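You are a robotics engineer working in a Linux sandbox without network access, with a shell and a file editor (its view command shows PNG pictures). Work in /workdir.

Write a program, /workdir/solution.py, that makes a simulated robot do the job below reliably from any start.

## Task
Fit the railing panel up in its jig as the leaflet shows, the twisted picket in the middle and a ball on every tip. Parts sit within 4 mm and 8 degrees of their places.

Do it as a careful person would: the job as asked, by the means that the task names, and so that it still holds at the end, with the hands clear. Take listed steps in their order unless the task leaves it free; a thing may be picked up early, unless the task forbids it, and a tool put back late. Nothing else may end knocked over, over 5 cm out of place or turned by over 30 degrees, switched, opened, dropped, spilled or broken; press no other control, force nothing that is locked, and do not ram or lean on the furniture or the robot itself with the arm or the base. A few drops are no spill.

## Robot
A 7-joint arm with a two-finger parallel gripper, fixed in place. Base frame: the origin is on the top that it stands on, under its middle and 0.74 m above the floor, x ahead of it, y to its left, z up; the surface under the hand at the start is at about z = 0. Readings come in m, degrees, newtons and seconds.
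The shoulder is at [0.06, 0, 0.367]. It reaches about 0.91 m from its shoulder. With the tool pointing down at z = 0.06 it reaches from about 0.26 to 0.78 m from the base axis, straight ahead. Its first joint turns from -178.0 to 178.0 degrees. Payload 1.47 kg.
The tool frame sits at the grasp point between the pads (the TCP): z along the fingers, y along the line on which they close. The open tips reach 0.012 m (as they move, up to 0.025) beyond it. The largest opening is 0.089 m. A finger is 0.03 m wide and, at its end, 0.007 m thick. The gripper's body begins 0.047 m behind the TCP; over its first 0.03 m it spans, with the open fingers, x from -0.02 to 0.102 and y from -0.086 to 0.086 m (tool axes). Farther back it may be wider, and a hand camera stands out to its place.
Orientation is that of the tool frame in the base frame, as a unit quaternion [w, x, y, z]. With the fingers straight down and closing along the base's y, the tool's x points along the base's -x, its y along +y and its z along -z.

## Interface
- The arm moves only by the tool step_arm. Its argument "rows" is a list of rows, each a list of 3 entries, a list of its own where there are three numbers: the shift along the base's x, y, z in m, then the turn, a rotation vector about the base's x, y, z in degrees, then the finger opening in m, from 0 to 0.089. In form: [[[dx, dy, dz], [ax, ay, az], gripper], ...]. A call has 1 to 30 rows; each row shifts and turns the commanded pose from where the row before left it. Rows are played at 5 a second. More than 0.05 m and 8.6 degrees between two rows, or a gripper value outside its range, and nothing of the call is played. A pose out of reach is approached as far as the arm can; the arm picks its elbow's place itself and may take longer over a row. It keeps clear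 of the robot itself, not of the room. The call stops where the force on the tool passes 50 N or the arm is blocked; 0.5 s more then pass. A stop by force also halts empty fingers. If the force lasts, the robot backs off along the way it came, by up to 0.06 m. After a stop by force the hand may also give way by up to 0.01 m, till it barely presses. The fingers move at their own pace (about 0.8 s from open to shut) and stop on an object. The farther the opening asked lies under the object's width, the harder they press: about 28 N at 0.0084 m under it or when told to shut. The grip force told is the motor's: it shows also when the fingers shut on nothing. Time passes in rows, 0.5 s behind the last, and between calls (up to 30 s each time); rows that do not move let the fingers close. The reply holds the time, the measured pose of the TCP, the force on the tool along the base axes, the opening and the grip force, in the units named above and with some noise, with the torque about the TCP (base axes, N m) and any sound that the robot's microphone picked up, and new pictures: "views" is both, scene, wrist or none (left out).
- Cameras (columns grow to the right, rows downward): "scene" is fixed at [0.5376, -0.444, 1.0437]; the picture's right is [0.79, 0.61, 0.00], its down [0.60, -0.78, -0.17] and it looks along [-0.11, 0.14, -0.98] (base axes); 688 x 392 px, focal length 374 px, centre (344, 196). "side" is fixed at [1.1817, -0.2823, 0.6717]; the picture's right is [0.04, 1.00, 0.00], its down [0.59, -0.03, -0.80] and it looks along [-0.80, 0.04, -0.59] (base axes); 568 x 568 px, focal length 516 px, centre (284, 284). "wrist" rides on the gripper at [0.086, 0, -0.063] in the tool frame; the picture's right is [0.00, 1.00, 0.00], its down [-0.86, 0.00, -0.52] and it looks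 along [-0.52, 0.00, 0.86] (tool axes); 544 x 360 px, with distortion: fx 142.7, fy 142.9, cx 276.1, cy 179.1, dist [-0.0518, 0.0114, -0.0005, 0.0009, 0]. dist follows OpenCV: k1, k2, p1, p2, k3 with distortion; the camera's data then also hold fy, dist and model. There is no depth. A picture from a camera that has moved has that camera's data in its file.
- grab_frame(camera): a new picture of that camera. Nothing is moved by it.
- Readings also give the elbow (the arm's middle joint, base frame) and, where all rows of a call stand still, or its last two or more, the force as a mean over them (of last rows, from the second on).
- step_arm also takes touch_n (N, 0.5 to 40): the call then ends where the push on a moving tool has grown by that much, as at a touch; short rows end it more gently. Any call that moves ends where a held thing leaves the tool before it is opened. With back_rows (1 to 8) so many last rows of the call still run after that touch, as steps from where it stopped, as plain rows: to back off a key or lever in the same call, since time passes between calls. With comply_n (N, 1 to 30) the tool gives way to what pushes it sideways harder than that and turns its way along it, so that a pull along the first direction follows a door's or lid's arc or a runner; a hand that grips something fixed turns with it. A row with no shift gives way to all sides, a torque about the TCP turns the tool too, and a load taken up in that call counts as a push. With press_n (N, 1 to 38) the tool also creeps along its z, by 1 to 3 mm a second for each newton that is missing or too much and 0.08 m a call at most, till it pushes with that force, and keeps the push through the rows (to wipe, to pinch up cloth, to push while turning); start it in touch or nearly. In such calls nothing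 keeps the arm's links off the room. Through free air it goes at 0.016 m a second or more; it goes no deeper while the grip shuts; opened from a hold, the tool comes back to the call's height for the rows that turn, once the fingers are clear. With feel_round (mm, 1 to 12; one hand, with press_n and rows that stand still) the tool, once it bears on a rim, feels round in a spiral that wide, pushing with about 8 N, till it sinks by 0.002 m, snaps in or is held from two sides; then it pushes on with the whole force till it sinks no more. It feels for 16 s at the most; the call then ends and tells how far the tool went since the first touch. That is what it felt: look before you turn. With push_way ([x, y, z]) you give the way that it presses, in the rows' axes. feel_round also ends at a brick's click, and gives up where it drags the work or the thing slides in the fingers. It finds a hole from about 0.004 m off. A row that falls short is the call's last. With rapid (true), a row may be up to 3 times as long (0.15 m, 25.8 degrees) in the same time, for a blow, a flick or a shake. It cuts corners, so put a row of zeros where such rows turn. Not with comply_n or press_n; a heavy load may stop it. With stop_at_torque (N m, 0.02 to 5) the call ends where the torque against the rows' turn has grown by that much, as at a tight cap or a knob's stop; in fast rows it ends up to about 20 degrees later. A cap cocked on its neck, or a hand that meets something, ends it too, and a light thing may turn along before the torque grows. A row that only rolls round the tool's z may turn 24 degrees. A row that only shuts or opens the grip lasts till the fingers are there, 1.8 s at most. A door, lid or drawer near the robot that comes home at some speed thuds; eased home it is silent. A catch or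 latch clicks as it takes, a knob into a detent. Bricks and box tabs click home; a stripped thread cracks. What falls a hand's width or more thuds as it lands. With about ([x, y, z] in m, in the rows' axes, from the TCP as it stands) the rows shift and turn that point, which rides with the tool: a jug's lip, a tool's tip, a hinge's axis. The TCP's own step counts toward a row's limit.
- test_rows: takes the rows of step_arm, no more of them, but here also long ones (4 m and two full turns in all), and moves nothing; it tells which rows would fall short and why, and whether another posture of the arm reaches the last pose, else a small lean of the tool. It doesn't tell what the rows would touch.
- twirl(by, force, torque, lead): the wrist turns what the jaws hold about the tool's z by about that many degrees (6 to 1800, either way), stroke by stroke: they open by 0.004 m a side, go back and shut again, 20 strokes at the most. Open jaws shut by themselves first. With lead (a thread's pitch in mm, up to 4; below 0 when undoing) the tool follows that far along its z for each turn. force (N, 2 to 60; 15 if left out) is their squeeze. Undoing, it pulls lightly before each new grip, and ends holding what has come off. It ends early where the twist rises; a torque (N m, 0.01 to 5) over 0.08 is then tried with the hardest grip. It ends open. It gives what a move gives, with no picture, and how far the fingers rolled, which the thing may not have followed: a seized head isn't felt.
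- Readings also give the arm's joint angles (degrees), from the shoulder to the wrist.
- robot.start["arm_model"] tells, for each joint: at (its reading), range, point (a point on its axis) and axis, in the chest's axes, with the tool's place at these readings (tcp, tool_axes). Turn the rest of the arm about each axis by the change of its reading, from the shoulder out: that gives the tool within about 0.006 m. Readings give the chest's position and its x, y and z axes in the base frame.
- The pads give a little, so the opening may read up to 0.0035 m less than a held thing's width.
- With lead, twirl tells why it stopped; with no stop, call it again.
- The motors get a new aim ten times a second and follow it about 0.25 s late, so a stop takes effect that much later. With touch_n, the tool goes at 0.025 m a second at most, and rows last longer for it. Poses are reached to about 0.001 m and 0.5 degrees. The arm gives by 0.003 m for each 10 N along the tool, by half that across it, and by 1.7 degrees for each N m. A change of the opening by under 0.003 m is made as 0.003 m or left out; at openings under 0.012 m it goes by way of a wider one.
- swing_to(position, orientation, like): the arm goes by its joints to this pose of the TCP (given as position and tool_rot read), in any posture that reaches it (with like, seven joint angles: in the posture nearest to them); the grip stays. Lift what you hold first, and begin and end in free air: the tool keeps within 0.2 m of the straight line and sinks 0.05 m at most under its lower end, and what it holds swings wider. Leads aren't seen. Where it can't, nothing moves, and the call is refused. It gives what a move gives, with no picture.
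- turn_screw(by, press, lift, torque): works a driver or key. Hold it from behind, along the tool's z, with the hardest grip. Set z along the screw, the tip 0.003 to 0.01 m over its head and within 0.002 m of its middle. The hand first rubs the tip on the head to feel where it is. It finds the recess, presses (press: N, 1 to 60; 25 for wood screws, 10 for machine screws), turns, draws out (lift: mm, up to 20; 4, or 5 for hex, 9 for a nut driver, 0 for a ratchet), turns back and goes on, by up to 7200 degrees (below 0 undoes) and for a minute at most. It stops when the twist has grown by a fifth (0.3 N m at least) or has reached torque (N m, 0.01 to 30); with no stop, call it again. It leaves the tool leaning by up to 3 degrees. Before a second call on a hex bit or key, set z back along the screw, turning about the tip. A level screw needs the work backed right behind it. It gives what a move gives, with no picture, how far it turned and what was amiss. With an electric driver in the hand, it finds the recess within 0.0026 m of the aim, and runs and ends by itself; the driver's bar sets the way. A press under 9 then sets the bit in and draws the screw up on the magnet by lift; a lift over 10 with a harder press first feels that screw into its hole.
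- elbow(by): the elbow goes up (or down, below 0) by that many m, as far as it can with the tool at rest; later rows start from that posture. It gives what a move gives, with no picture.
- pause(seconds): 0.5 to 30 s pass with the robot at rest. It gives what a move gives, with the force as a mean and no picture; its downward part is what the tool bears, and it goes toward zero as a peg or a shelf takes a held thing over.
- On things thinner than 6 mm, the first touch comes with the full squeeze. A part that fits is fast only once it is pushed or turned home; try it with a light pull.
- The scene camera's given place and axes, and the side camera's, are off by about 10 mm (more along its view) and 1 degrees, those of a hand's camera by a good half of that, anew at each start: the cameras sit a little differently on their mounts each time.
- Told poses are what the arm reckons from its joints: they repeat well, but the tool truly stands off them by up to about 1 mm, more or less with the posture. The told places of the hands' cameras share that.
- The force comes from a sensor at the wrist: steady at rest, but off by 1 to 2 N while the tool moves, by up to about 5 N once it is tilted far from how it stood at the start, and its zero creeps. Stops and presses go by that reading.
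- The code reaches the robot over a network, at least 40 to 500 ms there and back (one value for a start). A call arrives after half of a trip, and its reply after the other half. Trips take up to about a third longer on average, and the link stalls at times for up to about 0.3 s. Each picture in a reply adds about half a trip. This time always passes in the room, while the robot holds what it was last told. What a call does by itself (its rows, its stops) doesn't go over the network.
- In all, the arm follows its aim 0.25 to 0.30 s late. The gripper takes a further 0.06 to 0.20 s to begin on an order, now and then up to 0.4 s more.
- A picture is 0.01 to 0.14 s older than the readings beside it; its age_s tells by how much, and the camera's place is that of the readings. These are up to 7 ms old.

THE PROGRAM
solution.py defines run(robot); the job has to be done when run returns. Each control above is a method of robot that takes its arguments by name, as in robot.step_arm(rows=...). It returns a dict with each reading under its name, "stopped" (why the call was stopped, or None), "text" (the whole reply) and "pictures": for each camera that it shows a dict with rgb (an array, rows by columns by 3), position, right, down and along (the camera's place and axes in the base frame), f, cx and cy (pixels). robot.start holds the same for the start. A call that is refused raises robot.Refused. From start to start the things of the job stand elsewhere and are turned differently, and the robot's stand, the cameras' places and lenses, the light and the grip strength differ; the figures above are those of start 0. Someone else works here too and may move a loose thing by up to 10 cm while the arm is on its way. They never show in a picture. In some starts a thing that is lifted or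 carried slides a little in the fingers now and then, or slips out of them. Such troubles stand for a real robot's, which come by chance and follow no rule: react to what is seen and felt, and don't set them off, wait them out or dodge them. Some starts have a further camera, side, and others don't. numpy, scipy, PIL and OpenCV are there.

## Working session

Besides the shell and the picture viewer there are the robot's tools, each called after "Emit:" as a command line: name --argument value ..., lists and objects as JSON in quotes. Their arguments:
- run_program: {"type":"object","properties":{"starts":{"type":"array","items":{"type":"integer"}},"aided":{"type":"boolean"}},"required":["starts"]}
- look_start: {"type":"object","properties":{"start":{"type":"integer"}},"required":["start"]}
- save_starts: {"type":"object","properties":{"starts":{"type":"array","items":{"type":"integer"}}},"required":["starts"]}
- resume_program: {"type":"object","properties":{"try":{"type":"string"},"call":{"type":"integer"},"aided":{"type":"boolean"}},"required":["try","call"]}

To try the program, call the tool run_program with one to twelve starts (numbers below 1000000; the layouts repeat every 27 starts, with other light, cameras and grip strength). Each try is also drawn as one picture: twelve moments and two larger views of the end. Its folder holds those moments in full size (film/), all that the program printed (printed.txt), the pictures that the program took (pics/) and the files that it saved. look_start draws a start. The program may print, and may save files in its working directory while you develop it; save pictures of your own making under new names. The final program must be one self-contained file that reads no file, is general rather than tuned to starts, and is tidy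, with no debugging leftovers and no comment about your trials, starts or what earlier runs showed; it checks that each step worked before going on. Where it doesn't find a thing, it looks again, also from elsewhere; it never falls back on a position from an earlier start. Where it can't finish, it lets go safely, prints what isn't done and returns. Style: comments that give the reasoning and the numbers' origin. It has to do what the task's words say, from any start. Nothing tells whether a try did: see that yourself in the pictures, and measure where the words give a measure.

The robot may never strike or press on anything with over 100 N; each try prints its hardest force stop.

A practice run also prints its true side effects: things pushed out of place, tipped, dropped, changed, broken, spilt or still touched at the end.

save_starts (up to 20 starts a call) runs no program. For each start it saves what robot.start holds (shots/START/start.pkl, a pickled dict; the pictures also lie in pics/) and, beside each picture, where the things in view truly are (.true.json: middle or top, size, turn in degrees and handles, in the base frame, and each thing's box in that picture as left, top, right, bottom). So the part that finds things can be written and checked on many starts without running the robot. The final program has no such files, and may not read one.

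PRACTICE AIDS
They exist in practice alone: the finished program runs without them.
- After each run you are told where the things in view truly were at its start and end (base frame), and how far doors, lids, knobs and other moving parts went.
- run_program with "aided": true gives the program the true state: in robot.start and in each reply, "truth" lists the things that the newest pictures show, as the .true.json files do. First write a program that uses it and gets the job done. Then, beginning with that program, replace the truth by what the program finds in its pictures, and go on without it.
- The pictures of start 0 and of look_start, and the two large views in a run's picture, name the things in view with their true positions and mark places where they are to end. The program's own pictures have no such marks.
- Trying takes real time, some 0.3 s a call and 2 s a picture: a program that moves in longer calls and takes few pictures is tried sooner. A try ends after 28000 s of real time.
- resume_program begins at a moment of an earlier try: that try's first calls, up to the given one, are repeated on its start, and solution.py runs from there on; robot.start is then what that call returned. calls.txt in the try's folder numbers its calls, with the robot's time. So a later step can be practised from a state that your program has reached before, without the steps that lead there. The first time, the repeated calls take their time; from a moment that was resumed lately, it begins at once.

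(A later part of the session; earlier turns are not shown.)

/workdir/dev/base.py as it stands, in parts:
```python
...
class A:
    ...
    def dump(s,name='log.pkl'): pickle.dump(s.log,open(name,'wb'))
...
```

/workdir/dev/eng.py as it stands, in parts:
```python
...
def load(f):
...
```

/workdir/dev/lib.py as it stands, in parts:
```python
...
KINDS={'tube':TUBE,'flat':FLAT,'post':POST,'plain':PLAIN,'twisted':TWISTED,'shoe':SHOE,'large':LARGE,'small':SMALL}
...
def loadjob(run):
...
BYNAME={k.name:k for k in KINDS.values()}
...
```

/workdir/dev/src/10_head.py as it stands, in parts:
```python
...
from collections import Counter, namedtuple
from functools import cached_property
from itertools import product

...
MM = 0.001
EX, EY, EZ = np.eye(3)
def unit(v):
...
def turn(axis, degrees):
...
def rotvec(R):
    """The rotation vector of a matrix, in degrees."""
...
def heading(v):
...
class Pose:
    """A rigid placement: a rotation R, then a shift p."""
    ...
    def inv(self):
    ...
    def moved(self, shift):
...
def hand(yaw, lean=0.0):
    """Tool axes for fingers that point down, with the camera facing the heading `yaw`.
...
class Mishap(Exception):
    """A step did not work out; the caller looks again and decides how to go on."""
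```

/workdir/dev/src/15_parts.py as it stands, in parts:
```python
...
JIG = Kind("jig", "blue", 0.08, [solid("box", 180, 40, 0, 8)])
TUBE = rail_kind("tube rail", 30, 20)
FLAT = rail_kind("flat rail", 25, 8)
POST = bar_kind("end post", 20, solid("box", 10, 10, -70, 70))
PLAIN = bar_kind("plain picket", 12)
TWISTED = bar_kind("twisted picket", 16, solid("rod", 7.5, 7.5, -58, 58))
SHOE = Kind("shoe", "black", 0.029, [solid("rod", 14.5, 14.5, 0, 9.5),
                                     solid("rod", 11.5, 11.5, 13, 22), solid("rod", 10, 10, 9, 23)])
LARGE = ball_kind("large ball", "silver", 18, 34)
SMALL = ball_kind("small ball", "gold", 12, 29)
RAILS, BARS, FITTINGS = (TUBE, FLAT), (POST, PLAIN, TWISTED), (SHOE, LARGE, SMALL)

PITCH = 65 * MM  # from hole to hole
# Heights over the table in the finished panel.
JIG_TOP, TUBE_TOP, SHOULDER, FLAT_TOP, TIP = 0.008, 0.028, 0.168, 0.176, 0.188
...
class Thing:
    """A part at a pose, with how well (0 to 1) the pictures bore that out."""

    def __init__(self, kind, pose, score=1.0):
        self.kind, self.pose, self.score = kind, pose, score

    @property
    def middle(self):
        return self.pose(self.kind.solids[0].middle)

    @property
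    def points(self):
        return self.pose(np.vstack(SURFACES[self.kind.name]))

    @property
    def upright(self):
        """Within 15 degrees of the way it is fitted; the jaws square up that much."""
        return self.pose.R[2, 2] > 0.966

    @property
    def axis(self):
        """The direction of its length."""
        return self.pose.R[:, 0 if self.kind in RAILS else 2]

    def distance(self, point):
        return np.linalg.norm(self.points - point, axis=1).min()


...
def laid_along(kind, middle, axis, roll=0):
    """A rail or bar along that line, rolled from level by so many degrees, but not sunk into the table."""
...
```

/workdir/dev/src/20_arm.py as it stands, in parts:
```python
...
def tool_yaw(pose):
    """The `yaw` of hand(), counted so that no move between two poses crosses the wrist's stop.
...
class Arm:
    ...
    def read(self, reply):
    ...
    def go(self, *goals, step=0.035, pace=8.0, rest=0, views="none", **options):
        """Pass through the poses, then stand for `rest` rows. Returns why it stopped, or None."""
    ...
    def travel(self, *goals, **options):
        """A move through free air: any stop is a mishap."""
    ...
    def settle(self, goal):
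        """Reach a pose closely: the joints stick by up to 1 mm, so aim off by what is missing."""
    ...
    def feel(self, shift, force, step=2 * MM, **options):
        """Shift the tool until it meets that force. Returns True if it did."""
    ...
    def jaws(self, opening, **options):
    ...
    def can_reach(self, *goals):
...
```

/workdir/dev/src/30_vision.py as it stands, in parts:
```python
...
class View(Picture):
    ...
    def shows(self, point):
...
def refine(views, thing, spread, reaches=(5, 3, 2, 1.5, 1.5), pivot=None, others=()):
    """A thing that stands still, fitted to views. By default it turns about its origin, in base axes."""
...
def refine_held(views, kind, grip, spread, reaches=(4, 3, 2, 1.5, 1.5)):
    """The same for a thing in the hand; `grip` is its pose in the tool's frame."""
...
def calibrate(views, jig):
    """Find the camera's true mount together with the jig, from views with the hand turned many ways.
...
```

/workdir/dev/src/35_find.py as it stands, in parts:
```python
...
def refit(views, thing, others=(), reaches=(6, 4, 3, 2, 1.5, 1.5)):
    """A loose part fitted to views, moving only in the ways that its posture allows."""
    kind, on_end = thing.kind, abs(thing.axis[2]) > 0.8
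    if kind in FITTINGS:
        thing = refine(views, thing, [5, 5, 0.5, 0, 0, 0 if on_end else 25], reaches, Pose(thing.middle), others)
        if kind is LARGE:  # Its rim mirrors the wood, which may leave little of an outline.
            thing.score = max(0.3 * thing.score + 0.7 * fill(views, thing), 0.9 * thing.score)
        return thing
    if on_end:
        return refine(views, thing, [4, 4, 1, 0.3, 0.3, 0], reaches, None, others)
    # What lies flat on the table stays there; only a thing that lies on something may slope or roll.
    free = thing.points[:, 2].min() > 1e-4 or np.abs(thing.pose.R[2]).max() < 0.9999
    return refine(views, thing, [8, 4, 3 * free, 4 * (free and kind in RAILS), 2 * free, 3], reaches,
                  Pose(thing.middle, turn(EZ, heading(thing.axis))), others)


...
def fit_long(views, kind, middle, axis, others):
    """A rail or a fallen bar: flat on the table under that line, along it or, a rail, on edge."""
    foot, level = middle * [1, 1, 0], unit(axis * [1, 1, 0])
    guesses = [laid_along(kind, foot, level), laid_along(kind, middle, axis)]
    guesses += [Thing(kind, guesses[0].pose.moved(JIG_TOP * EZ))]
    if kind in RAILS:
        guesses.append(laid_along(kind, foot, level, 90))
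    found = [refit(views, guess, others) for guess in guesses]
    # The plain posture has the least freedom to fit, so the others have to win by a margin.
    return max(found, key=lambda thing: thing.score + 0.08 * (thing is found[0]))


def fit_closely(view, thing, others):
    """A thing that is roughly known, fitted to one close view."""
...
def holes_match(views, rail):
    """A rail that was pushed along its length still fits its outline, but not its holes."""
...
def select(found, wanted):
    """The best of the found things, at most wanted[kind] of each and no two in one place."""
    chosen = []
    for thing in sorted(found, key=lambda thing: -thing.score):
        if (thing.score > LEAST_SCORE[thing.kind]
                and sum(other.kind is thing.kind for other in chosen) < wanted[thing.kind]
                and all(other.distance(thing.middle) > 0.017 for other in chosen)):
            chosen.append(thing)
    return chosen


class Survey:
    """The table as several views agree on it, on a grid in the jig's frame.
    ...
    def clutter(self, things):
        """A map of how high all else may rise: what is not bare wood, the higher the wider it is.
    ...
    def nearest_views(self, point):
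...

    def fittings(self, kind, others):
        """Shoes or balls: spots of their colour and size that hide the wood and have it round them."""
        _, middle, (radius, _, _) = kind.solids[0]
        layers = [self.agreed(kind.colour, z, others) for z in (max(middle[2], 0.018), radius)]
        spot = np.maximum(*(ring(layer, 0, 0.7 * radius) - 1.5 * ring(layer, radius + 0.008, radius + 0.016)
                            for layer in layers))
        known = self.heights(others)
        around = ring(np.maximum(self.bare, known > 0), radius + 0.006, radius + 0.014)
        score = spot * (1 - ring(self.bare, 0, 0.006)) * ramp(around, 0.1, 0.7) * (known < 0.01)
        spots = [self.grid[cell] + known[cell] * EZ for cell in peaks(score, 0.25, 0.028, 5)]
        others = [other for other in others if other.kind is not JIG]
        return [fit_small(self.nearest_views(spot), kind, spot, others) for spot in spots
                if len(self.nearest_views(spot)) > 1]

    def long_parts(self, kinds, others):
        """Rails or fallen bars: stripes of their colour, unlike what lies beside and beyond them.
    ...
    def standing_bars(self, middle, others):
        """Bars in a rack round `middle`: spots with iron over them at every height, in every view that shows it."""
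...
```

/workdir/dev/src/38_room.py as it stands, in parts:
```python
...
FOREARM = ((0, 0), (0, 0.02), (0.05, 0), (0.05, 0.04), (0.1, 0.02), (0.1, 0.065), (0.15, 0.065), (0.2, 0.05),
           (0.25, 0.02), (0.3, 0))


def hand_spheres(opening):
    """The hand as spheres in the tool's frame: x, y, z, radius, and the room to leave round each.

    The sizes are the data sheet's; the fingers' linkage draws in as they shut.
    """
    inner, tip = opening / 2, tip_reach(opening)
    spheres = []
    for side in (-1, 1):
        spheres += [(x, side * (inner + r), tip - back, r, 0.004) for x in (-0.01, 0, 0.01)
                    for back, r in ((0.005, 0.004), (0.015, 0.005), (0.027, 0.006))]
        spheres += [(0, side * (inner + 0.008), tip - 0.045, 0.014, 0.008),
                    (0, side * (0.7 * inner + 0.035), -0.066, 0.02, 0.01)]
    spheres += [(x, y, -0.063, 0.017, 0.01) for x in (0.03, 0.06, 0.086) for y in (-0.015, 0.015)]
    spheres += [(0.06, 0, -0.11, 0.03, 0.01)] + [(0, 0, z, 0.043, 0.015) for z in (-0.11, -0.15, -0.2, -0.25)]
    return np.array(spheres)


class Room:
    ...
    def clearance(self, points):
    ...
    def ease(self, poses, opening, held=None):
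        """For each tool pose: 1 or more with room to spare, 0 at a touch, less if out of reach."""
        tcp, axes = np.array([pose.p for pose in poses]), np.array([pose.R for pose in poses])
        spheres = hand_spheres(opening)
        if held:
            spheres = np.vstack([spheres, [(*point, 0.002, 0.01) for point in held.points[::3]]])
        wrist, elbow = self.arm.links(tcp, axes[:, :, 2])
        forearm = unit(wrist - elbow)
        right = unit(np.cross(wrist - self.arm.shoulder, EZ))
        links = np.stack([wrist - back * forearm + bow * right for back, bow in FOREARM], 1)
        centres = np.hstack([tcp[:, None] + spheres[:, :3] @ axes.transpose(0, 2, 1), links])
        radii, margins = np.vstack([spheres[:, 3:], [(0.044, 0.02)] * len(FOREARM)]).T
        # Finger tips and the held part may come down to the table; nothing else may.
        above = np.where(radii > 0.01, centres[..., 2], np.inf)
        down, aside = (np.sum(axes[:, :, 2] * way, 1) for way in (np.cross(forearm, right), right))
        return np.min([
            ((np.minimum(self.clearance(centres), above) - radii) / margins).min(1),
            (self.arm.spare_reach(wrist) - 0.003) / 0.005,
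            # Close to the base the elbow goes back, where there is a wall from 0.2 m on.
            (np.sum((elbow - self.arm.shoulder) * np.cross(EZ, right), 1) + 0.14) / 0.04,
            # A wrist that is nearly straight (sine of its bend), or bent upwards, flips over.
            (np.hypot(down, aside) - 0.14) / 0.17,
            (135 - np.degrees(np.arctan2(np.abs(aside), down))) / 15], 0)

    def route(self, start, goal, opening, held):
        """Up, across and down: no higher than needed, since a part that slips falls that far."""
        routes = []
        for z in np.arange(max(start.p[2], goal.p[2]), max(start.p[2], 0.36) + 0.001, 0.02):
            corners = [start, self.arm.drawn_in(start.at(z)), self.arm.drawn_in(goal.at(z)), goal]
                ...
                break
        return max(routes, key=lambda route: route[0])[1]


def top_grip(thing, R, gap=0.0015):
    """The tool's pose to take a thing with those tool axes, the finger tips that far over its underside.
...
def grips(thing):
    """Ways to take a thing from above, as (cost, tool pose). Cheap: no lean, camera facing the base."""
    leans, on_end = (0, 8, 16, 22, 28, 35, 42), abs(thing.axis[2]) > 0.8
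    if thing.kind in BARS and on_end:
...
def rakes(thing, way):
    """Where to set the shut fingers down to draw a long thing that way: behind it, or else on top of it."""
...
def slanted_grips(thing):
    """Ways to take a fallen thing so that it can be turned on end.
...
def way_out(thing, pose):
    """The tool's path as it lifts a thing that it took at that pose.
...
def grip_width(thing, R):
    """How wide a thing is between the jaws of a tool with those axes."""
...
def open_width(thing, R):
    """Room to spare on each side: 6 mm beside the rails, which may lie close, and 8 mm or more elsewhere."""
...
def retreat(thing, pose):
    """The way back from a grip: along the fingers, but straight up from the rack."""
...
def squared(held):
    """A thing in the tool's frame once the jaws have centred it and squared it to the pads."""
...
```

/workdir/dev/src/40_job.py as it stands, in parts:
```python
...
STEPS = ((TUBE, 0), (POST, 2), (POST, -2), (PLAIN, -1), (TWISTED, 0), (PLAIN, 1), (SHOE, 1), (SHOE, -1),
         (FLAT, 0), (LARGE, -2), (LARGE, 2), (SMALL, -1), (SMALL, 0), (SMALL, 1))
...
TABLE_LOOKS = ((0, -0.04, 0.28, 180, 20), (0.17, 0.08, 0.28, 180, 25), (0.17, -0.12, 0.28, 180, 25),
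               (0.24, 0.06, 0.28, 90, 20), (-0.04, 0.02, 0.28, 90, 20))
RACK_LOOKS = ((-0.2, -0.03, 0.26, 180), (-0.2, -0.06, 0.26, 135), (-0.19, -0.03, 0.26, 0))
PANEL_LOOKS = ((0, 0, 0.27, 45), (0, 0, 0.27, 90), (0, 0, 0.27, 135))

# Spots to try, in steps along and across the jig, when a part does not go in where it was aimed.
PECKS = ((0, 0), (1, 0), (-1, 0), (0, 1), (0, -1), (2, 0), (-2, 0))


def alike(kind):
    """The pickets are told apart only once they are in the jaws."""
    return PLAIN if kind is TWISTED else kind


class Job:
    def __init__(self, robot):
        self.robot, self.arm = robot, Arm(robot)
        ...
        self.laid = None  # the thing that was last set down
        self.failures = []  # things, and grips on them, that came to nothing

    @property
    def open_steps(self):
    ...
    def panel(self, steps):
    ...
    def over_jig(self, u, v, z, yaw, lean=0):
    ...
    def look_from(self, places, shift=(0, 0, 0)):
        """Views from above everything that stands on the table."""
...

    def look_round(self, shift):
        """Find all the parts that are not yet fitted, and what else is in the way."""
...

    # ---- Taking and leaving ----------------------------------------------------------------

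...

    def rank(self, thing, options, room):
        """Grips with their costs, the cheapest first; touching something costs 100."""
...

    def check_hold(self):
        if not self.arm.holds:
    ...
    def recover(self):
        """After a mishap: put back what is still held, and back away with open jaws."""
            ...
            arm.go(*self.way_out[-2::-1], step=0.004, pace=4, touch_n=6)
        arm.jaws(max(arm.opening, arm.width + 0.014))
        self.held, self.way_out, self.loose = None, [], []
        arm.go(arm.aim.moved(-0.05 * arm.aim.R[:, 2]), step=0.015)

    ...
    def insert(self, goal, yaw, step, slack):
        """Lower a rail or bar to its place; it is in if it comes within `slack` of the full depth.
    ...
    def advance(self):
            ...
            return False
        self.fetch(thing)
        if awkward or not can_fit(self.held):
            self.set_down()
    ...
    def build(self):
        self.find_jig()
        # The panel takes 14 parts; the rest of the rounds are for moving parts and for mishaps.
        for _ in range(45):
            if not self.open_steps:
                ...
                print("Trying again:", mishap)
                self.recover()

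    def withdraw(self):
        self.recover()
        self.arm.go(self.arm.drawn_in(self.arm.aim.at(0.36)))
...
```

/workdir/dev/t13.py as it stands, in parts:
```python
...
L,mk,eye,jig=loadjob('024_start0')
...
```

```bash
cd /workdir; python3 - <<'E'
import re
def sub(f,a,b,n=1):
    s=open(f).read(); assert s.count(a)>=1,(f,a); assert n==0 or s.count(a)==n,(f,a,s.count(a)); open(f,'w').write(s.replace(a,b))
def cut(f,a,b,new):
    s=open(f).read(); i=s.index(a); j=s.index(b,i) if b else len(s); open(f,'w').write(s[:i]+new+s[j:])
H='dev/src/10_head.py'; P='dev/src/15_parts.py'; V='dev/src/30_vision.py'; F='dev/src/35_find.py'; R='dev/src/38_room.py'; J='dev/src/40_job.py'
sub(H,'from functools import cached_property','from functools import cached_property, lru_cache')
sub(P,'''    @property
    def axis(self):''','''    @property
    def on_end(self):
        return abs(self.axis[2]) > 0.8

    @property
    def axis(self):''')
sub(P,'''    def distance(self, point):''','''    def line(self, count):
        """Points from end to end of a rail or bar."""
        return self.middle + np.linspace(-1, 1, count)[:, None] * max(self.kind.solids[0].half) * self.axis

    def distance(self, point):''')
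sub(F,'''    kind, on_end = thing.kind, abs(thing.axis[2]) > 0.8
''','''    kind, on_end = thing.kind, thing.on_end
''')
sub(R,'''(0, 8, 16, 22, 28, 35, 42), abs(thing.axis[2]) > 0.8''','''(0, 8, 16, 22, 28, 35, 42), thing.on_end''')
sub(R,'def hand_spheres(opening):','@lru_cache(maxsize=None)\ndef hand_spheres(opening):')
cut(R,'''        spheres = hand_spheres(opening)
''','''        wrist, elbow =''','''        spheres = np.array([hand_spheres(width) for width in np.broadcast_to(opening, len(poses)).round(3)])
        if held:
            spheres = np.hstack([spheres, [[(*point, 0.002, 0.01) for point in held.points[::3]]] * len(poses)])
''')
sub(R,'tcp[:, None] + spheres[:, :3] @','tcp[:, None] + spheres[..., :3] @')
sub(R,'np.vstack([spheres[:, 3:],','np.vstack([spheres[0, :, 3:],')
sub(R,'''def top_grip(thing, R, gap''','''    def ways_to_rake(self, thing):
        """Directions in which a long thing can be drawn towards open table, the most promising first."""
        line, along = thing.line(15), unit(thing.axis * [1, 1, 0])

        def merit(way):
            blocked = np.mean(self.clearance(np.array([line + k * RAKE * way for k in (0.3, 0.65, 1)])) < 0.001)
            return np.minimum(self.clearance((line + RAKE * way) * [1, 1, 0]), 0.08).mean() - 0.3 * blocked

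        ways = [turn(EZ, angle) @ along for angle in range(0, 360, 90)]
        return sorted((way for way in ways if merit(way) > merit(0 * way) + 0.005), key=merit, reverse=True)


def top_grip(thing, R, gap''')
sub(R,'''        return max(routes, key=lambda route: route[0])[1]


    def ways''','''        return max(routes, key=lambda route: route[0])[1]

    def ways''')
sub(R,'''           (0.25, 0.02), (0.3, 0))
''','''           (0.25, 0.02), (0.3, 0))
RAKE = 0.07  # how far a hemmed-in thing is drawn out: the hand's half width
''')
sub(J,'''PANEL_LOOKS = ((0, 0, 0.27, 45), (0, 0, 0.27, 90), (0, 0, 0.27, 135))
''','''PANEL_LOOKS = ((0, 0, 0.27, 45), (0, 0, 0.27, 90), (0, 0, 0.27, 135))
# Each look round is shifted against the one before, so that what was hidden shows.
LOOK_SHIFTS = ((0, 0, 0), (0.04, -0.04, 0.02), (-0.02, 0.03, 0))
''')
sub(J,'from_here_unused','',0) if False else None
sub(H,'from itertools import product','from itertools import cycle, product')
sub(J,'''        self.failures = []  # things, and grips on them, that came to nothing
''','''        self.failures = []  # things, and grips on them, that came to nothing
        self.look_shifts = cycle(LOOK_SHIFTS)
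''')
cut(J,'    def look_round','    # ---- Taking','''    def failures_on(self, thing):
        return sum(alike(failed.kind) is alike(thing.kind) and failed.distance(thing.middle) < 0.02
                   for failed, _ in self.failures)

    def look_round(self):
        """Find all the parts that are not yet fitted, and what else is in the way."""
        self.arm.opening = 0.089
        views = self.look_from(TABLE_LOOKS + RACK_LOOKS, self.jig.R @ next(self.look_shifts))
        if not self.survey:  # Views from afar settle the plate's direction best.
            self.jig = calibrate(self.jig_views + views[:len(TABLE_LOOKS)], self.jig)[0]
        survey = self.survey = Survey(views, self.jig)
        wanted = Counter(alike(kind) for kind, _ in self.open_steps)
        panel, before, self.loose = self.panel(self.fitted), self.loose, []

        def add(found):
            for thing in found:
                thing.score -= 0.04 * self.failures_on(thing)
            chosen = select(found, wanted)
            wanted.subtract(alike(thing.kind) for thing in chosen)
            self.loose += chosen

        add([survey.still_there(thing, panel + before) for thing in before])
        if wanted[POST] + wanted[PLAIN]:
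            add(Survey(views[-4:], self.jig).standing_bars(self.jig([-0.26, 0, 0]), panel + self.loose))
        for kinds in (RAILS, BARS):
            kinds = [kind for kind in kinds if wanted[alike(kind)]]
            if kinds:
                add(survey.long_parts(kinds, panel + self.loose))
        add([thing for kind in FITTINGS if wanted[kind] for thing in survey.fittings(kind, panel + self.loose)])
        self.clutter = survey.clutter(panel + self.loose)

    def find(self, kind):
        """A loose part of that kind. Of the pickets, the one nearest the base, as the rest hem it in."""
        for again in range(len(LOOK_SHIFTS)):
            if again:
                self.look_round()
            found = [thing for thing in self.loose if alike(thing.kind) is alike(kind)]
            if found:
                return self.laid if self.laid in found else min(found, key=lambda thing: np.hypot(*thing.middle[:2]))
        return None

''')
cut(J,'    def rank','    def check_hold','''    def rank(self, thing, options, room, way=None):
        """Grips, or rakes that go that way, with their costs, the cheapest first. A touch costs 100."""
        costs, poses = zip(*options)
        paths = [[pose.moved(back * retreat(thing, pose)) for back in (0.12, 0.06)]
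                 + (way_out(thing, pose)[::3] if way is None else [pose, pose.moved(RAKE * way)]) for pose in poses]
        openings = [open_width(thing, pose.R) if way is None else 0 for pose in poses]
        ease = np.min([room.ease(step, openings) for step in zip(*paths)], 0)
        costs = costs + 100 * np.maximum(1 - ease, 0)
        for _, failed in self.failures:
            costs += [30 * (np.linalg.norm(pose.p - failed.p) < 0.02
                            and np.linalg.norm(rotvec(pose.R @ failed.R.T)) < 25) for pose in poses]
        return sorted(zip(costs, poses), key=lambda option: option[0])

    def choose_grip(self, thing):
        """A slanted grip for a fallen thing if there is room for one, or else one from above, with its cost.

        A bar is first laid out by its middle, where the jaws can tell whether it is twisted.
        """
        room = self.room(without=thing)
        options = [option for option in self.rank(thing, grips(thing), room)[:12] if option[0] < 200]
        if not thing.upright and (thing.kind in FITTINGS or thing.kind in BARS and thing is self.laid):
            options = [option for option in self.rank(thing, slanted_grips(thing), room) if option[0] < 30] + options
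        for cost, pose in options:
            if self.arm.can_reach(pose.moved(0.12 * retreat(thing, pose)), *way_out(thing, pose)):
                return cost, pose
        return np.inf, None

    def track(self, view, thing, pose):
        """Check in a close view that the thing is still there, and correct the tool's pose to suit."""
        seen = fit_closely(view, thing, [other for other in self.loose if other.distance(thing.middle) < 0.1])
        if (seen.score < 0.4 or np.linalg.norm(seen.middle - thing.middle) > 0.012
                or thing.kind in RAILS and seen.upright and holes_match([view], seen) < 0.35):
            raise Mishap(f"the {thing.kind.name} is not where it was")
        if thing.kind in BARS and thing.upright:  # Seen end on, it is placed worse than from afar.
            return thing, pose
        spin = turn(EZ, 0 if thing.on_end else heading(seen.axis) - heading(thing.axis))
        return seen, top_grip(seen, spin @ pose.R).moved(spin @ (pose.p - top_grip(thing, pose.R).p))

    def approach(self, thing, pose):
        """Go to 40 mm short of a pose at a thing, looking on the way, since someone may move it."""
        back = retreat(thing, pose)
        self.failures.append((thing, pose))
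        self.cruise(pose.moved(0.12 * back))
        self.loose.remove(thing)
        for distance in (0.12, 0.06):
            thing, pose = self.track(self.look(pose.moved(distance * back)), thing, pose)
        self.arm.settle(pose.moved(0.04 * back))
        return thing, pose

    def rake(self, thing):
        """Draw a long thing out to where the jaws fit round it. Returns False if there is no way to."""
        arm, room = self.arm, self.room(without=thing)
        options = [(cost + 20 * i, pose, way) for i, way in enumerate(room.ways_to_rake(thing))
                   for cost, pose in self.rank(thing, rakes(thing, way), room, way)[:4] if cost < 130]
        for _, pose, way in sorted(options, key=lambda option: option[0]):
            if arm.can_reach(pose.moved(0.12 * retreat(thing, pose)), pose, pose.moved(RAKE * way)):
                break
        else:
            return False
        arm.opening = 0.06  # Shut fingers would hide it.
        thing, pose = self.approach(thing, pose)
        arm.jaws(0)
        arm.feel(pose.p + 0.003 * EZ - arm.aim.p, 4, step=4 * MM) or arm.feel(-0.02 * EZ, 3)
        arm.go(arm.aim.moved(RAKE * way), step=4 * MM, press_n=7, push_way=[0, 0, -1])
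        arm.aim = arm.pose
        arm.travel(arm.aim.moved(0.05 * retreat(thing, pose)), step=0.015)
        return True

    def fetch(self, thing, pose):
        """Take a thing up with the tool at about that pose."""
        arm, known = self.arm, thing is self.laid
        arm.opening = open_width(thing, pose.R)
        thing, pose = self.approach(thing, pose)
        arm.feel(-0.04 * retreat(thing, pose), 5, step=4 * MM, rest=2, views="wrist")
        if np.linalg.norm(arm.pose.p - pose.p) > 0.005:
            raise Mishap(f"the fingers met something beside the {thing.kind.name}")
        if np.linalg.norm(self.track(self.view(), thing, pose)[1].p - arm.pose.p) > 0.006:
            raise Mishap(f"the {thing.kind.name} is not between the fingers")
        # 8.4 mm under the width gives the full squeeze.
        arm.jaws(grip_width(thing, pose.R) - 0.012 if thing.kind is not TWISTED else 0)
        self.held, self.way_out = self.identify(thing, known), way_out(thing, arm.aim)
        self.failures.pop()
        arm.travel(*self.way_out[1:], step=0.012, pace=5)
        self.check_hold()

    def identify(self, thing, known):
        """What the jaws hold, going by its width, with its pose in the tool's frame."""
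        width, kind, grip = self.arm.width, thing.kind, self.arm.pose.inv() @ thing.pose
        if alike(kind) is PLAIN and not known:
            kind = TWISTED if width > 0.0135 else PLAIN
        if kind in BARS and grip.R[2, 2] > 0:  # The end nearer the hand becomes the top.
            grip = grip @ Pose(R=turn(EY, 180))
        held = squared(Thing(kind, grip))
        # A shoe may be caught by its neck, and the twisted picket by its plain end.
        short = grip_width(held, np.eye(3)) - width
        if not self.arm.holds or not -0.003 < short < {SHOE: 0.009, TWISTED: 0.005}.get(kind, 0.0035):
            raise Mishap(f"the jaws closed to {width / MM:.0f} mm, which is no {kind.name}")
        return held

''')
sub(J,'''        arm.jaws(max(arm.opening, arm.width + 0.014))
        self.held, self.way_out, self.loose = None, [], []
''','''        if arm.holds:
            arm.jaws(arm.width + 0.014)
        self.held, self.way_out = None, []
''')
sub(J,'''        self.fetch(thing)
        if awkward''','''        cost, pose = self.choose_grip(thing)
        hemmed_in = cost + 40 * self.failures_on(thing) > 110 and thing.kind not in FITTINGS and not thing.on_end
        if hemmed_in and self.rake(thing):
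            self.look_round()
            return True
        if not pose:
            self.failures.append((thing, Pose()))
            self.loose.remove(thing)
            raise Mishap(f"the {thing.kind.name} is out of reach")
        self.fetch(thing, pose)
        if awkward''')
sub(J,'''        self.find_jig()
        # The''','''        self.find_jig()
        self.look_round()
        # The''')
sub(J,'''                self.recover()

''','''                self.recover()
                self.look_round()

''')
cut(J,'def alike','class Job','')
sub(P,'''PITCH = 65''','''
def alike(kind):
    """The two sorts of picket are told apart for sure only once they are in the jaws."""
    return PLAIN if kind is TWISTED else kind


PITCH = 65''')
sub(P,'(SHOE, LARGE, SMALL)\n\n\ndef alike','(SHOE, LARGE, SMALL)\n\n\ndef alike')
sub(F,'sum(other.kind is thing.kind for other in chosen) < wanted[thing.kind]','sum(alike(other.kind) is alike(thing.kind) for other in chosen) < wanted[alike(thing.kind)]')
sub(F,'''    def fittings(self''','''    def still_there(self, thing, things):
        """A thing that was found before, with a score that is 0 if it has gone."""
        others = [other for other in things if other is not thing and other.kind is not JIG]
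        seen = refit(self.nearest_views(thing.middle), thing, others, (2, 1.5, 1.5))
        # Having been there counts for it.
        thing.score = (seen.score + 0.08) * (np.linalg.norm(seen.middle - thing.middle) < 0.004)
        return thing

    def fittings(self''')
E
cat > dev/debug.py <<'E'


# ---- development only ----
import pickle, sys, time
np.set_printoptions(suppress=True, linewidth=170, precision=1)
LOG = []; CALLS = [0]; OUT = open('dbg.txt', 'w'); DROP = globals().get('DROP', 0); RESUME = globals().get('RESUME')
_KINDS = {'tube': TUBE, 'flat': FLAT, 'post': POST, 'plain': PLAIN, 'twisted': TWISTED, 'shoe': SHOE, 'large': LARGE, 'small': SMALL}
_print = print
def print(*a): _print(*a, file=OUT, flush=True); a[0].startswith('Trying') or _print(*a)
def _things(r):
    t = r.get('truth'); return (t['things'] if isinstance(t, dict) else t) or []
def _true(r, kind, p):
    ts = [t for t in _things(r) if any(k in t['name'] and alike(K) is alike(kind) for k, K in _KINDS.items())]
    return min(ts, key=lambda t: np.linalg.norm(np.array(t['centre']) - p)) if ts else None
def _centre(t):
    return t.pose([0, 0, {SHOE: .0115, LARGE: .026, SMALL: .0205}.get(t.kind, 0)])
def _err(r, t):
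    tr = _true(r, t.kind, _centre(t))
    return '' if not tr else 'err%s tilt %s' % ((_centre(t) - tr['centre']) * 1000, tr['tilt'])
def _p(*a): _print('[c%d v%d]' % (CALLS[0], len(LOG) - 1), *a, file=OUT, flush=True)
def _d(t): return '%s%s%s %.2f' % (t.kind.name[:5], str(np.round(t.middle * 1000).astype(int)).replace('  ', ' '), '' if t.upright else '(z%.2f h%.0f)' % (t.pose.R[2, 2], heading(t.axis)), t.score)
def _pose(p): return '%s y%.0f l%.0f' % (np.round(p.p * 1000).astype(int), tool_yaw(p), np.degrees(np.arcsin(p.R[2, 0]))) if p else None
def _pack(t): return t and (t.kind.name, t.pose.p, t.pose.R)
class _Robot:
    def __init__(s, r): s.r = r; s.start = r.start; s.Refused = r.Refused
    def __getattr__(s, n):
        def f(**k):
            CALLS[0] += 1; r = getattr(s.r, n)(**k)
            if n == 'test_rows':
                if 'would fall short' in r: _p('TEST', r['text'][:150])
                return r
            for l in r['text'].split('\n'):
                if (':' not in l or 'heard' in l or 'sound' in l) and l.strip(): _p('TEXT', n, l[:200])
            if r['stopped'] and 'touch_n' not in k and 'stop_at_torque' not in k: _p('STOP', n, r['stopped'][:100])
            return r
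        return f
_Job = Job
class Job(_Job):
    def __init__(s, robot):
        if RESUME:
            robot.start.update({k: v for k, v in RESUME['start'].items() if k not in robot.start})
            robot.start['pictures'] = robot.step_arm(rows=[[[0, 0, 0], [0, 0, 0], min(robot.start['grip_width'], .089)]], views='wrist')['pictures']
        super().__init__(_Robot(robot)); global JOB; JOB = s
        s.rng = np.random.default_rng(int(robot.start['pictures']['wrist']['rgb'].sum()) + int(DROP * 1000)); s.dropped = set()
    def view(s):
        r = s.arm.reply; f = sys._getframe(1)
        while f.f_code.co_name in ('look', '<listcomp>', 'look_from'): f = f.f_back
        LOG.append(dict(tag=f.f_code.co_name, pic=r['pictures']['wrist'], p=s.arm.pose.p, R=s.arm.pose.R, g=s.arm.width, truth=_things(r), q=r['joint angles'], elbow=r['elbow'], call=CALLS[0],
                        held=_pack(s.held), fitted=[(k.name, h) for k, h in s.fitted], loose=[_pack(t) for t in s.loose]))
        s.last = r
        return super().view()
    def find_jig(s):
        if RESUME:
            R = RESUME; s.jig = Pose(*R['jig']); s.eye.mount = Pose(*R['mount']); s.eye.wood = np.array(R['wood'], np.float32); s.survey = True
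            s.fitted = {st for st in STEPS if [st[0].name, st[1]] in R['fitted']}; s.arm.first_pose = Pose(*R['first'])
            s.arm.behind, s.arm.aside = R['wrist']
            s.arm.go(s.arm.aim.moved(-0.05 * s.arm.aim.R[:, 2]), step=0.015); return
        super().find_jig(); _p('jig', s.jig.p * 1000, '%.2f' % heading(s.jig.R[:, 0]), 'mount', (s.eye.mount.p - s.eye.told.p) * 1000)
    def look_round(s, *a):
        t0 = time.process_time(); old = list(s.loose); super().look_round(*a)
        _p('ROUND %.0fs' % (time.process_time() - t0), 'kept %d of %d;' % (sum(t in s.loose for t in old), len(old)), 'missing %d;' % (len(s.open_steps) - len(s.loose)), '; '.join(_d(t) for t in s.loose if t not in old))
        seen = {}
        for l in LOG[-8:]: seen.update({(t['name'], tuple(t['centre'])): t for t in l['truth']})
        for t in seen.values():
            if any(k in t['name'] for k in _KINDS) and min([np.linalg.norm(_centre(x) - t['centre']) for x in s.loose + s.panel(s.fitted)]) > .006: _p('   UNSEEN', t['name'], t['centre'], t['yaw'], t['tilt'])
    def choose_grip(s, t):
        c, p = super().choose_grip(t); _p('FETCH t=%.0f' % s.arm.reply['time'], _d(t), 'cost %.0f' % c, _pose(p)); return c, p
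    def approach(s, t, p):
        if sys._getframe(1).f_code.co_name == 'rake': _p('RAKE', _pose(p))
        return super().approach(t, p)
    def track(s, view, thing, pose):
        seen = fit_closely(view, thing, [other for other in s.loose if other.distance(thing.middle) < 0.1]); LOG[-1]['thing'] = _pack(thing)
        _p('   track %.2f' % seen.score, 'holes %.2f roll %.0f' % (holes_match([view], seen), np.degrees(np.arcsin(seen.pose.R[2, 1]))) if thing.kind in RAILS else '', 'd', (seen.middle - thing.middle) * 1000, _err(s.last, seen))
        return super().track(view, thing, pose)
    def identify(s, t, k):
        _p('   width %.1f' % (s.arm.width * 1000)); return super().identify(t, k)
    def look(s, *g):
        s.lv = super().look(*g); return s.lv
    def measure(s):
        g0 = s.held.pose; super().measure(); view = s.lv; g = s.held.pose; sup = refine_held([view], s.held.kind, g0, (1.5, 0.5, 3, 0.3, 3, 0.5))[1]
        _p('   held %.2f' % sup, 'd', (g.p - g0.p) * 1000, rotvec(g.R @ g0.R.T), _err(s.last, Thing(s.held.kind, view.tool @ g)))
    def cruise(s, goal):
        if s.held and sys._getframe(1).f_code.co_name.startswith('fit') and s.held.kind not in s.dropped and s.rng.random() < DROP:
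            s.dropped.add(s.held.kind); rows = []; a = s.arm.aim
            for b in s.room().route(a, goal, s.arm.opening, s.held): rows += s.arm.rows(a, b, .035, 8); a = b
            k = s.rng.integers(0, min(len(rows), 28)); s.arm.opening = s.arm.width + .012
            rows = rows[:k + 2]
            for r in rows[k:]: r[2] = s.arm.opening
            s.arm.read(s.robot.step_arm(rows=rows)); s.arm.aim = s.arm.pose; s.arm.go(rest=3); _p('DROP', s.held.kind.name, _pose(s.arm.pose)); raise Mishap('test drop')
        super().cruise(goal)
    def confirm(s, step):
        u = step[1] * PITCH
        for tag, place in [('A', (u, 0, .27, 90)), ('B', (u, -.07, .25, 90, -15))] + [('C', (u, -.08, .11, 90))] * (step[0] in (SHOE, PLAIN)):
            s.cruise(s.over_jig(*place)); s.arm.jaws(.06); s.look(); LOG[-1].update(tag=tag, step=(step[0].name, step[1]))
    def check_hold(s):
        who = sys._getframe(1)
        if who.f_code.co_name in ('insert', 'fit_round', 'set_down'):
            l = who.f_locals; ref = l.get('home') or l.get('on_tip') or l.get('pose')
            _p('   %s' % who.f_code.co_name, l.get('peck', ''), 'dz %.1f' % ((s.arm.pose.p[2] - ref.p[2]) * 1000), _pose(s.arm.pose))
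        super().check_hold()
_run = run
def run(robot):
    try: _run(robot)
    finally:
        _p('END t=%.0f cpu=%.0f' % (JOB.arm.reply['time'], time.process_time()))
        pickle.dump(LOG, open('log.pkl', 'wb')); a = JOB.arm
        if JOB.jig: pickle.dump(dict(jig=(JOB.jig.p, JOB.jig.R), mount=(JOB.eye.mount.p, JOB.eye.mount.R), wood=JOB.eye.wood, first=(a.first_pose.p, a.first_pose.R), wrist=(a.behind, a.aside),
                                     start={k: robot.start[k] for k in ('arm_model', 'chest position')}), open('cal.pkl', 'wb'))
E
cat > dev/t17.py <<'E'
# offline look_round on logged views: python3 dev/t17.py run first [plan]
import sys; sys.path.insert(0,'/workdir/dev')
from lib import *
run,first=sys.argv[1],int(sys.argv[2]); L,mk,eye,jig=loadjob(run)
class Rb:
    start=pickle.load(open('/workdir/shots/0/start.pkl','rb'))
def d(t): return '%s%s%s %.2f' % (t.kind.name[:5], np.round(t.middle * 1000).astype(int), '' if t.upright else '(z%.2f h%.0f)' % (t.pose.R[2, 2],heading(t.axis)), t.score)
J=Job(Rb); J.eye=eye; J.jig=jig; J.survey=True; J.fitted={(BYNAME[n],h) for n,h in L[first]['fitted']}
J.loose=[Thing(BYNAME[n],Pose(p,R)) for n,p,R in L[first].get('loose',[])]; old=list(J.loose)
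J.look_from=lambda *a:[mk(l) for l in L[first:first+8]]; J.arm.can_reach=lambda *a:True
_sel=select
def select(found,wanted):
    print('  cand:','; '.join(d(t) for t in sorted(found,key=lambda t:-t.score)[:7])); return _sel(found,wanted)
t0=time.time(); J.look_round(); print('%.0fs'%(time.time()-t0),'new:','; '.join(d(t) for t in J.loose if t not in old))
seen={}
for l in L[first:first+8]: seen.update({(t['name'],tuple(t['centre'])):t for t in l['truth']})
for t in seen.values():
    if any(k in t['name'] for k in KINDS) and min([np.linalg.norm(x.pose([0,0,{SHOE:.0115,LARGE:.026,SMALL:.0205}.get(x.kind,0)])-t['centre']) for x in J.loose+J.panel(J.fitted)])>.005: print('UNSEEN',t['name'],t['centre'],t['yaw'],t['tilt'])
ps=lambda p:'%s y%.0f l%.0f'%(np.round(p.p*1000).astype(int),tool_yaw(p),np.degrees(np.arcsin(p.R[2,0]))) if p else None
if len(sys.argv)>3:
    for t in J.loose:
        if sys.argv[3] in t.kind.name:
            t0=time.time(); c,p=J.choose_grip(t); print(d(t),'%.0f'%c,ps(p),'%.1fs'%(time.time()-t0)); room=J.room(without=t)
            if t.kind not in FITTINGS and not t.on_end:
                for w in room.ways_to_rake(t): print('  way',w,[('%.0f'%c,ps(p)) for c,p in J.rank(t,rakes(t,w),room,w)[:2]])
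E
ls shots | head -3; python3 dev/t17.py 027_start3 62 twis; python3 dev/t17.py 027_start3 82 twis;  python3 dev/t17.py 027_start0 17 tube
```

```text
0
1
10
17s new: flat [ 346 -476   -1](z0.07 h176) 0.71; twist[ 298 -458    8](z0.00 h176) 0.67; shoe[ 632 -460    4] 1.00; shoe[ 573 -409    5] 0.99; small[ 751 -192   29] 0.98; small[ 615 -168   29] 0.97; small[ 562 -113   29] 0.92; large[ 531 -364   34] 0.89; large[ 674 -305   33] 0.85
UNSEEN punched flat rail [0.346, -0.471, 0.011] -4.0 39
UNSEEN twisted picket [0.325, -0.208, 0.008] -91.0 90
twist[ 298 -458    8](z0.00 h176) 0.67 198 [ 309 -458   31] y-4 l35 0.1s
15s new: flat [ 346 -475    4] 0.89; plain[ 325 -207    6](z0.00 h-0) 0.58; shoe[ 632 -461    4] 1.00; shoe[ 573 -409    5] 1.00; small[ 614 -168   29] 0.98; small[ 751 -192   29] 0.96; small[ 561 -113   29] 0.92; large[ 532 -364   35] 0.88; large[ 674 -305   34] 0.84
14s new: end p[ 170 -374   98] 0.85; plain[ 170 -174   95] 0.81; end p[ 170 -324   98] 0.81; plain[ 170 -274   95] 0.80; plain[ 170 -223   95] 0.65; tube [ 424 -328   10] 0.82; flat [ 392 -468   12] 0.80; shoe[ 735 -340    4] 1.00; small[ 712 -181   29] 1.00; small[ 684 -232   29] 1.00; small[ 598 -150   29] 1.00; shoe[ 667 -453    4] 0.99
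UNSEEN large ball finial [0.668, -0.294, 0.026] 10.0 0
UNSEEN large ball finial [0.605, -0.421, 0.026] 6.0 0
tube [ 424 -328   10] 0.82 29 [ 419 -328   37] y178 l16 0.1sTraceback (most recent call last):
  File "/workdir/dev/t17.py", line 25, in <module>
    for w in room.ways_to_rake(t): print('  way',w,[('%.0f'%c,ps(p)) for c,p in J.rank(t,rakes(t,w),room,w)[:2]])
                                                                                         ~~~~~^^^^^
  File "/workdir/dev/src/38_room.py", line 133, in rakes
    behind = [0] + [grip_width(thing, hand(heading(thing.axis))) / 2 + 0.004] * (abs(way @ thing.axis) < 0.5)
                   ~~~~~~~~~~~~~~~~~~~~~~~~~~~~~~~~~~~~~~~~~~~~~~~~~~~~~~~~~~~^~~~~~~~~~~~~~~~~~~~~~~~~~~~~~~
TypeError: can't multiply sequence by non-int of type 'numpy.bool'
Traceback (most recent call last):
  File "/workdir/dev/t17.py", line 25, in <module>
    for w in room.ways_to_rake(t): print('  way',w,[('%.0f'%c,ps(p)) for c,p in J.rank(t,rakes(t,w),room,w)[:2]])
                                                                                         ~~~~~^^^^^
  File "/workdir/dev/src/38_room.py", line 133, in rakes
    behind = [0] + [grip_width(thing, hand(heading(thing.axis))) / 2 + 0.004] * (abs(way @ thing.axis) < 0.5)
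                   ~~~~~~~~~~~~~~~~~~~~~~~~~~~~~~~~~~~~~~~~~~~~~~~~~~~~~~~~~~~^~~~~~~~~~~~~~~~~~~~~~~~~~~~~~~
TypeError: can't multiply sequence by non-int of type 'numpy.bool'
```

```bash
cd /workdir; cat > dev/ed.py <<'E'
def sub(f,a,b,n=1):
    s=open(f).read(); assert s.count(a)>=1,(f,a); assert n==0 or s.count(a)==n,(f,a,s.count(a)); open(f,'w').write(s.replace(a,b))
def cut(f,a,b,new):
    s=open(f).read(); i=s.index(a); j=s.index(b,i) if b else len(s); open(f,'w').write(s[:i]+new+s[j:])
H,P,A,V,F,R,J=('/workdir/dev/src/'+n+'.py' for n in ('10_head','15_parts','20_arm','30_vision','35_find','38_room','40_job')); D='/workdir/dev/debug.py'
E
python3 - <<'E'
import sys; sys.path.insert(0,'dev')
from ed import *
sub(R,'''    behind = [0] + [grip_width(thing, hand(heading(thing.axis))) / 2 + 0.004] * (abs(way @ thing.axis) < 0.5)''','''    behind = [0, np.max(points @ way) + 0.004] if abs(way @ thing.axis) < 0.5 else [0]''')
sub(F,'''    return refine(views, thing, [8, 4, 3 * free, 4 * (free and kind in RAILS), 2 * free, 3], reaches,
                  Pose(thing.middle, turn(EZ, heading(thing.axis))), others)
''','''    thing = refine(views, thing, [8, 4, 2 * free, 1.5 * (free and kind in RAILS), 2 * free, 3], reaches,
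                   Pose(thing.middle, turn(EZ, heading(thing.axis))), others)
    thing.score *= thing.points[:, 2].min() > -0.003
    return thing
''')
sub(F,'''        guesses.append(laid_along(kind, foot, level, 90))''','''        guesses += [laid_along(kind, foot, level, roll) for roll in (-37, 37, 90)]''')
sub(F,'along it or, a rail, on edge."""','along it or, a rail, rolled."""')
sub('dev/t17.py','''J.look_round(); print''','''import lib; lib.select=select; J.look_round(); print''')
E
python3 dev/t17.py 027_start3 62 twis; python3 dev/t17.py 027_start3 82 plain;  python3 dev/t17.py 027_start0 17 tube
```

```text
  cand: 
  cand: end p[ 231 -444   96] 0.21; end p[130 -88  97] 0.19; plain[ 230 -444   96] 0.19; plain[130 -85  97] 0.18; plain[ 254 -446   97] 0.15; end p[ 253 -448   97] 0.14; plain[ 138 -139   96] 0.13
  cand: flat [ 347 -470   12](z0.78 h176) 0.68; flat [ 347 -470   12](z0.78 h176) 0.68; flat [ -15 -107    4] 0.21; flat [  -5 -601    4] 0.07; flat [  37 -604    4] 0.07
  cand: plain[ 325 -207    6](z0.00 h179) 0.55; twist[970  85  15](z0.01 h90) 0.55; plain[ 325 -207    6](z0.00 h-1) 0.55; twist[ 326 -208    8](z0.00 h-1) 0.55; plain[985  91   6](z0.00 h85) 0.49; twist[ 326 -208    8](z0.00 h179) 0.48; twist[ 476 -296    8](z0.00 h179) 0.45
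  cand: shoe[ 632 -460    4] 1.00; shoe[ 573 -409    5] 0.99; small[ 751 -192   29] 0.98; small[ 615 -168   29] 0.97; small[ 562 -113   29] 0.92; large[ 531 -364   34] 0.89; large[ 674 -305   33] 0.85
17s new: flat [ 347 -470   12](z0.78 h176) 0.68; plain[ 325 -207    6](z0.00 h179) 0.55; shoe[ 632 -460    4] 1.00; shoe[ 573 -409    5] 0.99; small[ 751 -192   29] 0.98; small[ 615 -168   29] 0.97; small[ 562 -113   29] 0.92; large[ 531 -364   34] 0.89; large[ 674 -305   33] 0.85
  cand: 
  cand: plain[136 -94  97] 0.17; end p[130 -92  97] 0.15; plain[ 136 -138   97] 0.12; end p[ 133 -131   97] 0.12
  cand: flat [ 346 -475    4] 0.89; flat [ 346 -475    4] 0.89; flat [  -7 -105    4] 0.20; flat [  53 -608    4] 0.09; flat [ -14 -606    4] 0.07
  cand: plain[ 325 -207    6](z0.00 h-0) 0.58; plain[ 325 -207    6](z0.00 h180) 0.58; twist[ 325 -208    8](z0.00 h-1) 0.56; plain[968  85  16](z0.02 h89) 0.56; twist[968  85  16](z0.02 h89) 0.56; twist[ 325 -208    8](z0.00 h179) 0.47; twist[ 475 -296    8](z0.00 h179) 0.47
  cand: shoe[ 632 -461    4] 1.00; shoe[ 573 -409    5] 1.00; small[ 614 -168   29] 0.98; small[ 751 -192   29] 0.96; small[ 561 -113   29] 0.92; large[ 532 -364   35] 0.88; large[ 674 -305   34] 0.84
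16s new: flat [ 346 -475    4] 0.89; plain[ 325 -207    6](z0.00 h-0) 0.58; shoe[ 632 -461    4] 1.00; shoe[ 573 -409    5] 1.00; small[ 614 -168   29] 0.98; small[ 751 -192   29] 0.96; small[ 561 -113   29] 0.92; large[ 532 -364   35] 0.88; large[ 674 -305   34] 0.84
plain[ 325 -207    6](z0.00 h-0) 0.58 inf None 0.1s
  way [0. 1. 0.] [('25', '[ 318 -208   39] y90 l50'), ('26', '[ 372 -223   40] y270 l-20')]
  cand: 
  cand: end p[ 170 -374   98] 0.85; plain[ 170 -174   95] 0.81; end p[ 170 -324   98] 0.81; plain[ 170 -274   95] 0.80; plain[ 170 -223   95] 0.65; end p[ 174 -182   98] 0.40; end p[ 175 -218   97] 0.39
  cand: tube [ 424 -328   10] 0.82; tube [ 424 -328   10] 0.82; flat [ 392 -468   13] 0.80; flat [ 424 -328   16] 0.73; flat [ 424 -328   16] 0.73; flat [ 392 -468   14] 0.70; tube [ 392 -464   10] 0.51
  cand: shoe[ 735 -340    4] 1.00; small[ 712 -181   29] 1.00; small[ 684 -232   29] 1.00; small[ 598 -150   29] 1.00; shoe[ 667 -453    4] 0.99; small[ 177 -155   12](z0.00 h143) 0.60; large[ 401 -305   26](z0.17 h87) 0.41
17s new: end p[ 170 -374   98] 0.85; plain[ 170 -174   95] 0.81; end p[ 170 -324   98] 0.81; plain[ 170 -274   95] 0.80; plain[ 170 -223   95] 0.65; tube [ 424 -328   10] 0.82; flat [ 392 -468   13] 0.80; shoe[ 735 -340    4] 1.00; small[ 712 -181   29] 1.00; small[ 684 -232   29] 1.00; small[ 598 -150   29] 1.00; shoe[ 667 -453    4] 0.99
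UNSEEN large ball finial [0.668, -0.294, 0.026] 10.0 0
UNSEEN large ball finial [0.605, -0.421, 0.026] 6.0 0
tube [ 424 -328   10] 0.82 29 [ 419 -328   37] y178 l16 0.1s
  way [-0. -1.  0.] [('0', '[ 432 -294   44] y268 l0'), ('0', '[ 410 -301   44] y-2 l0')]
```

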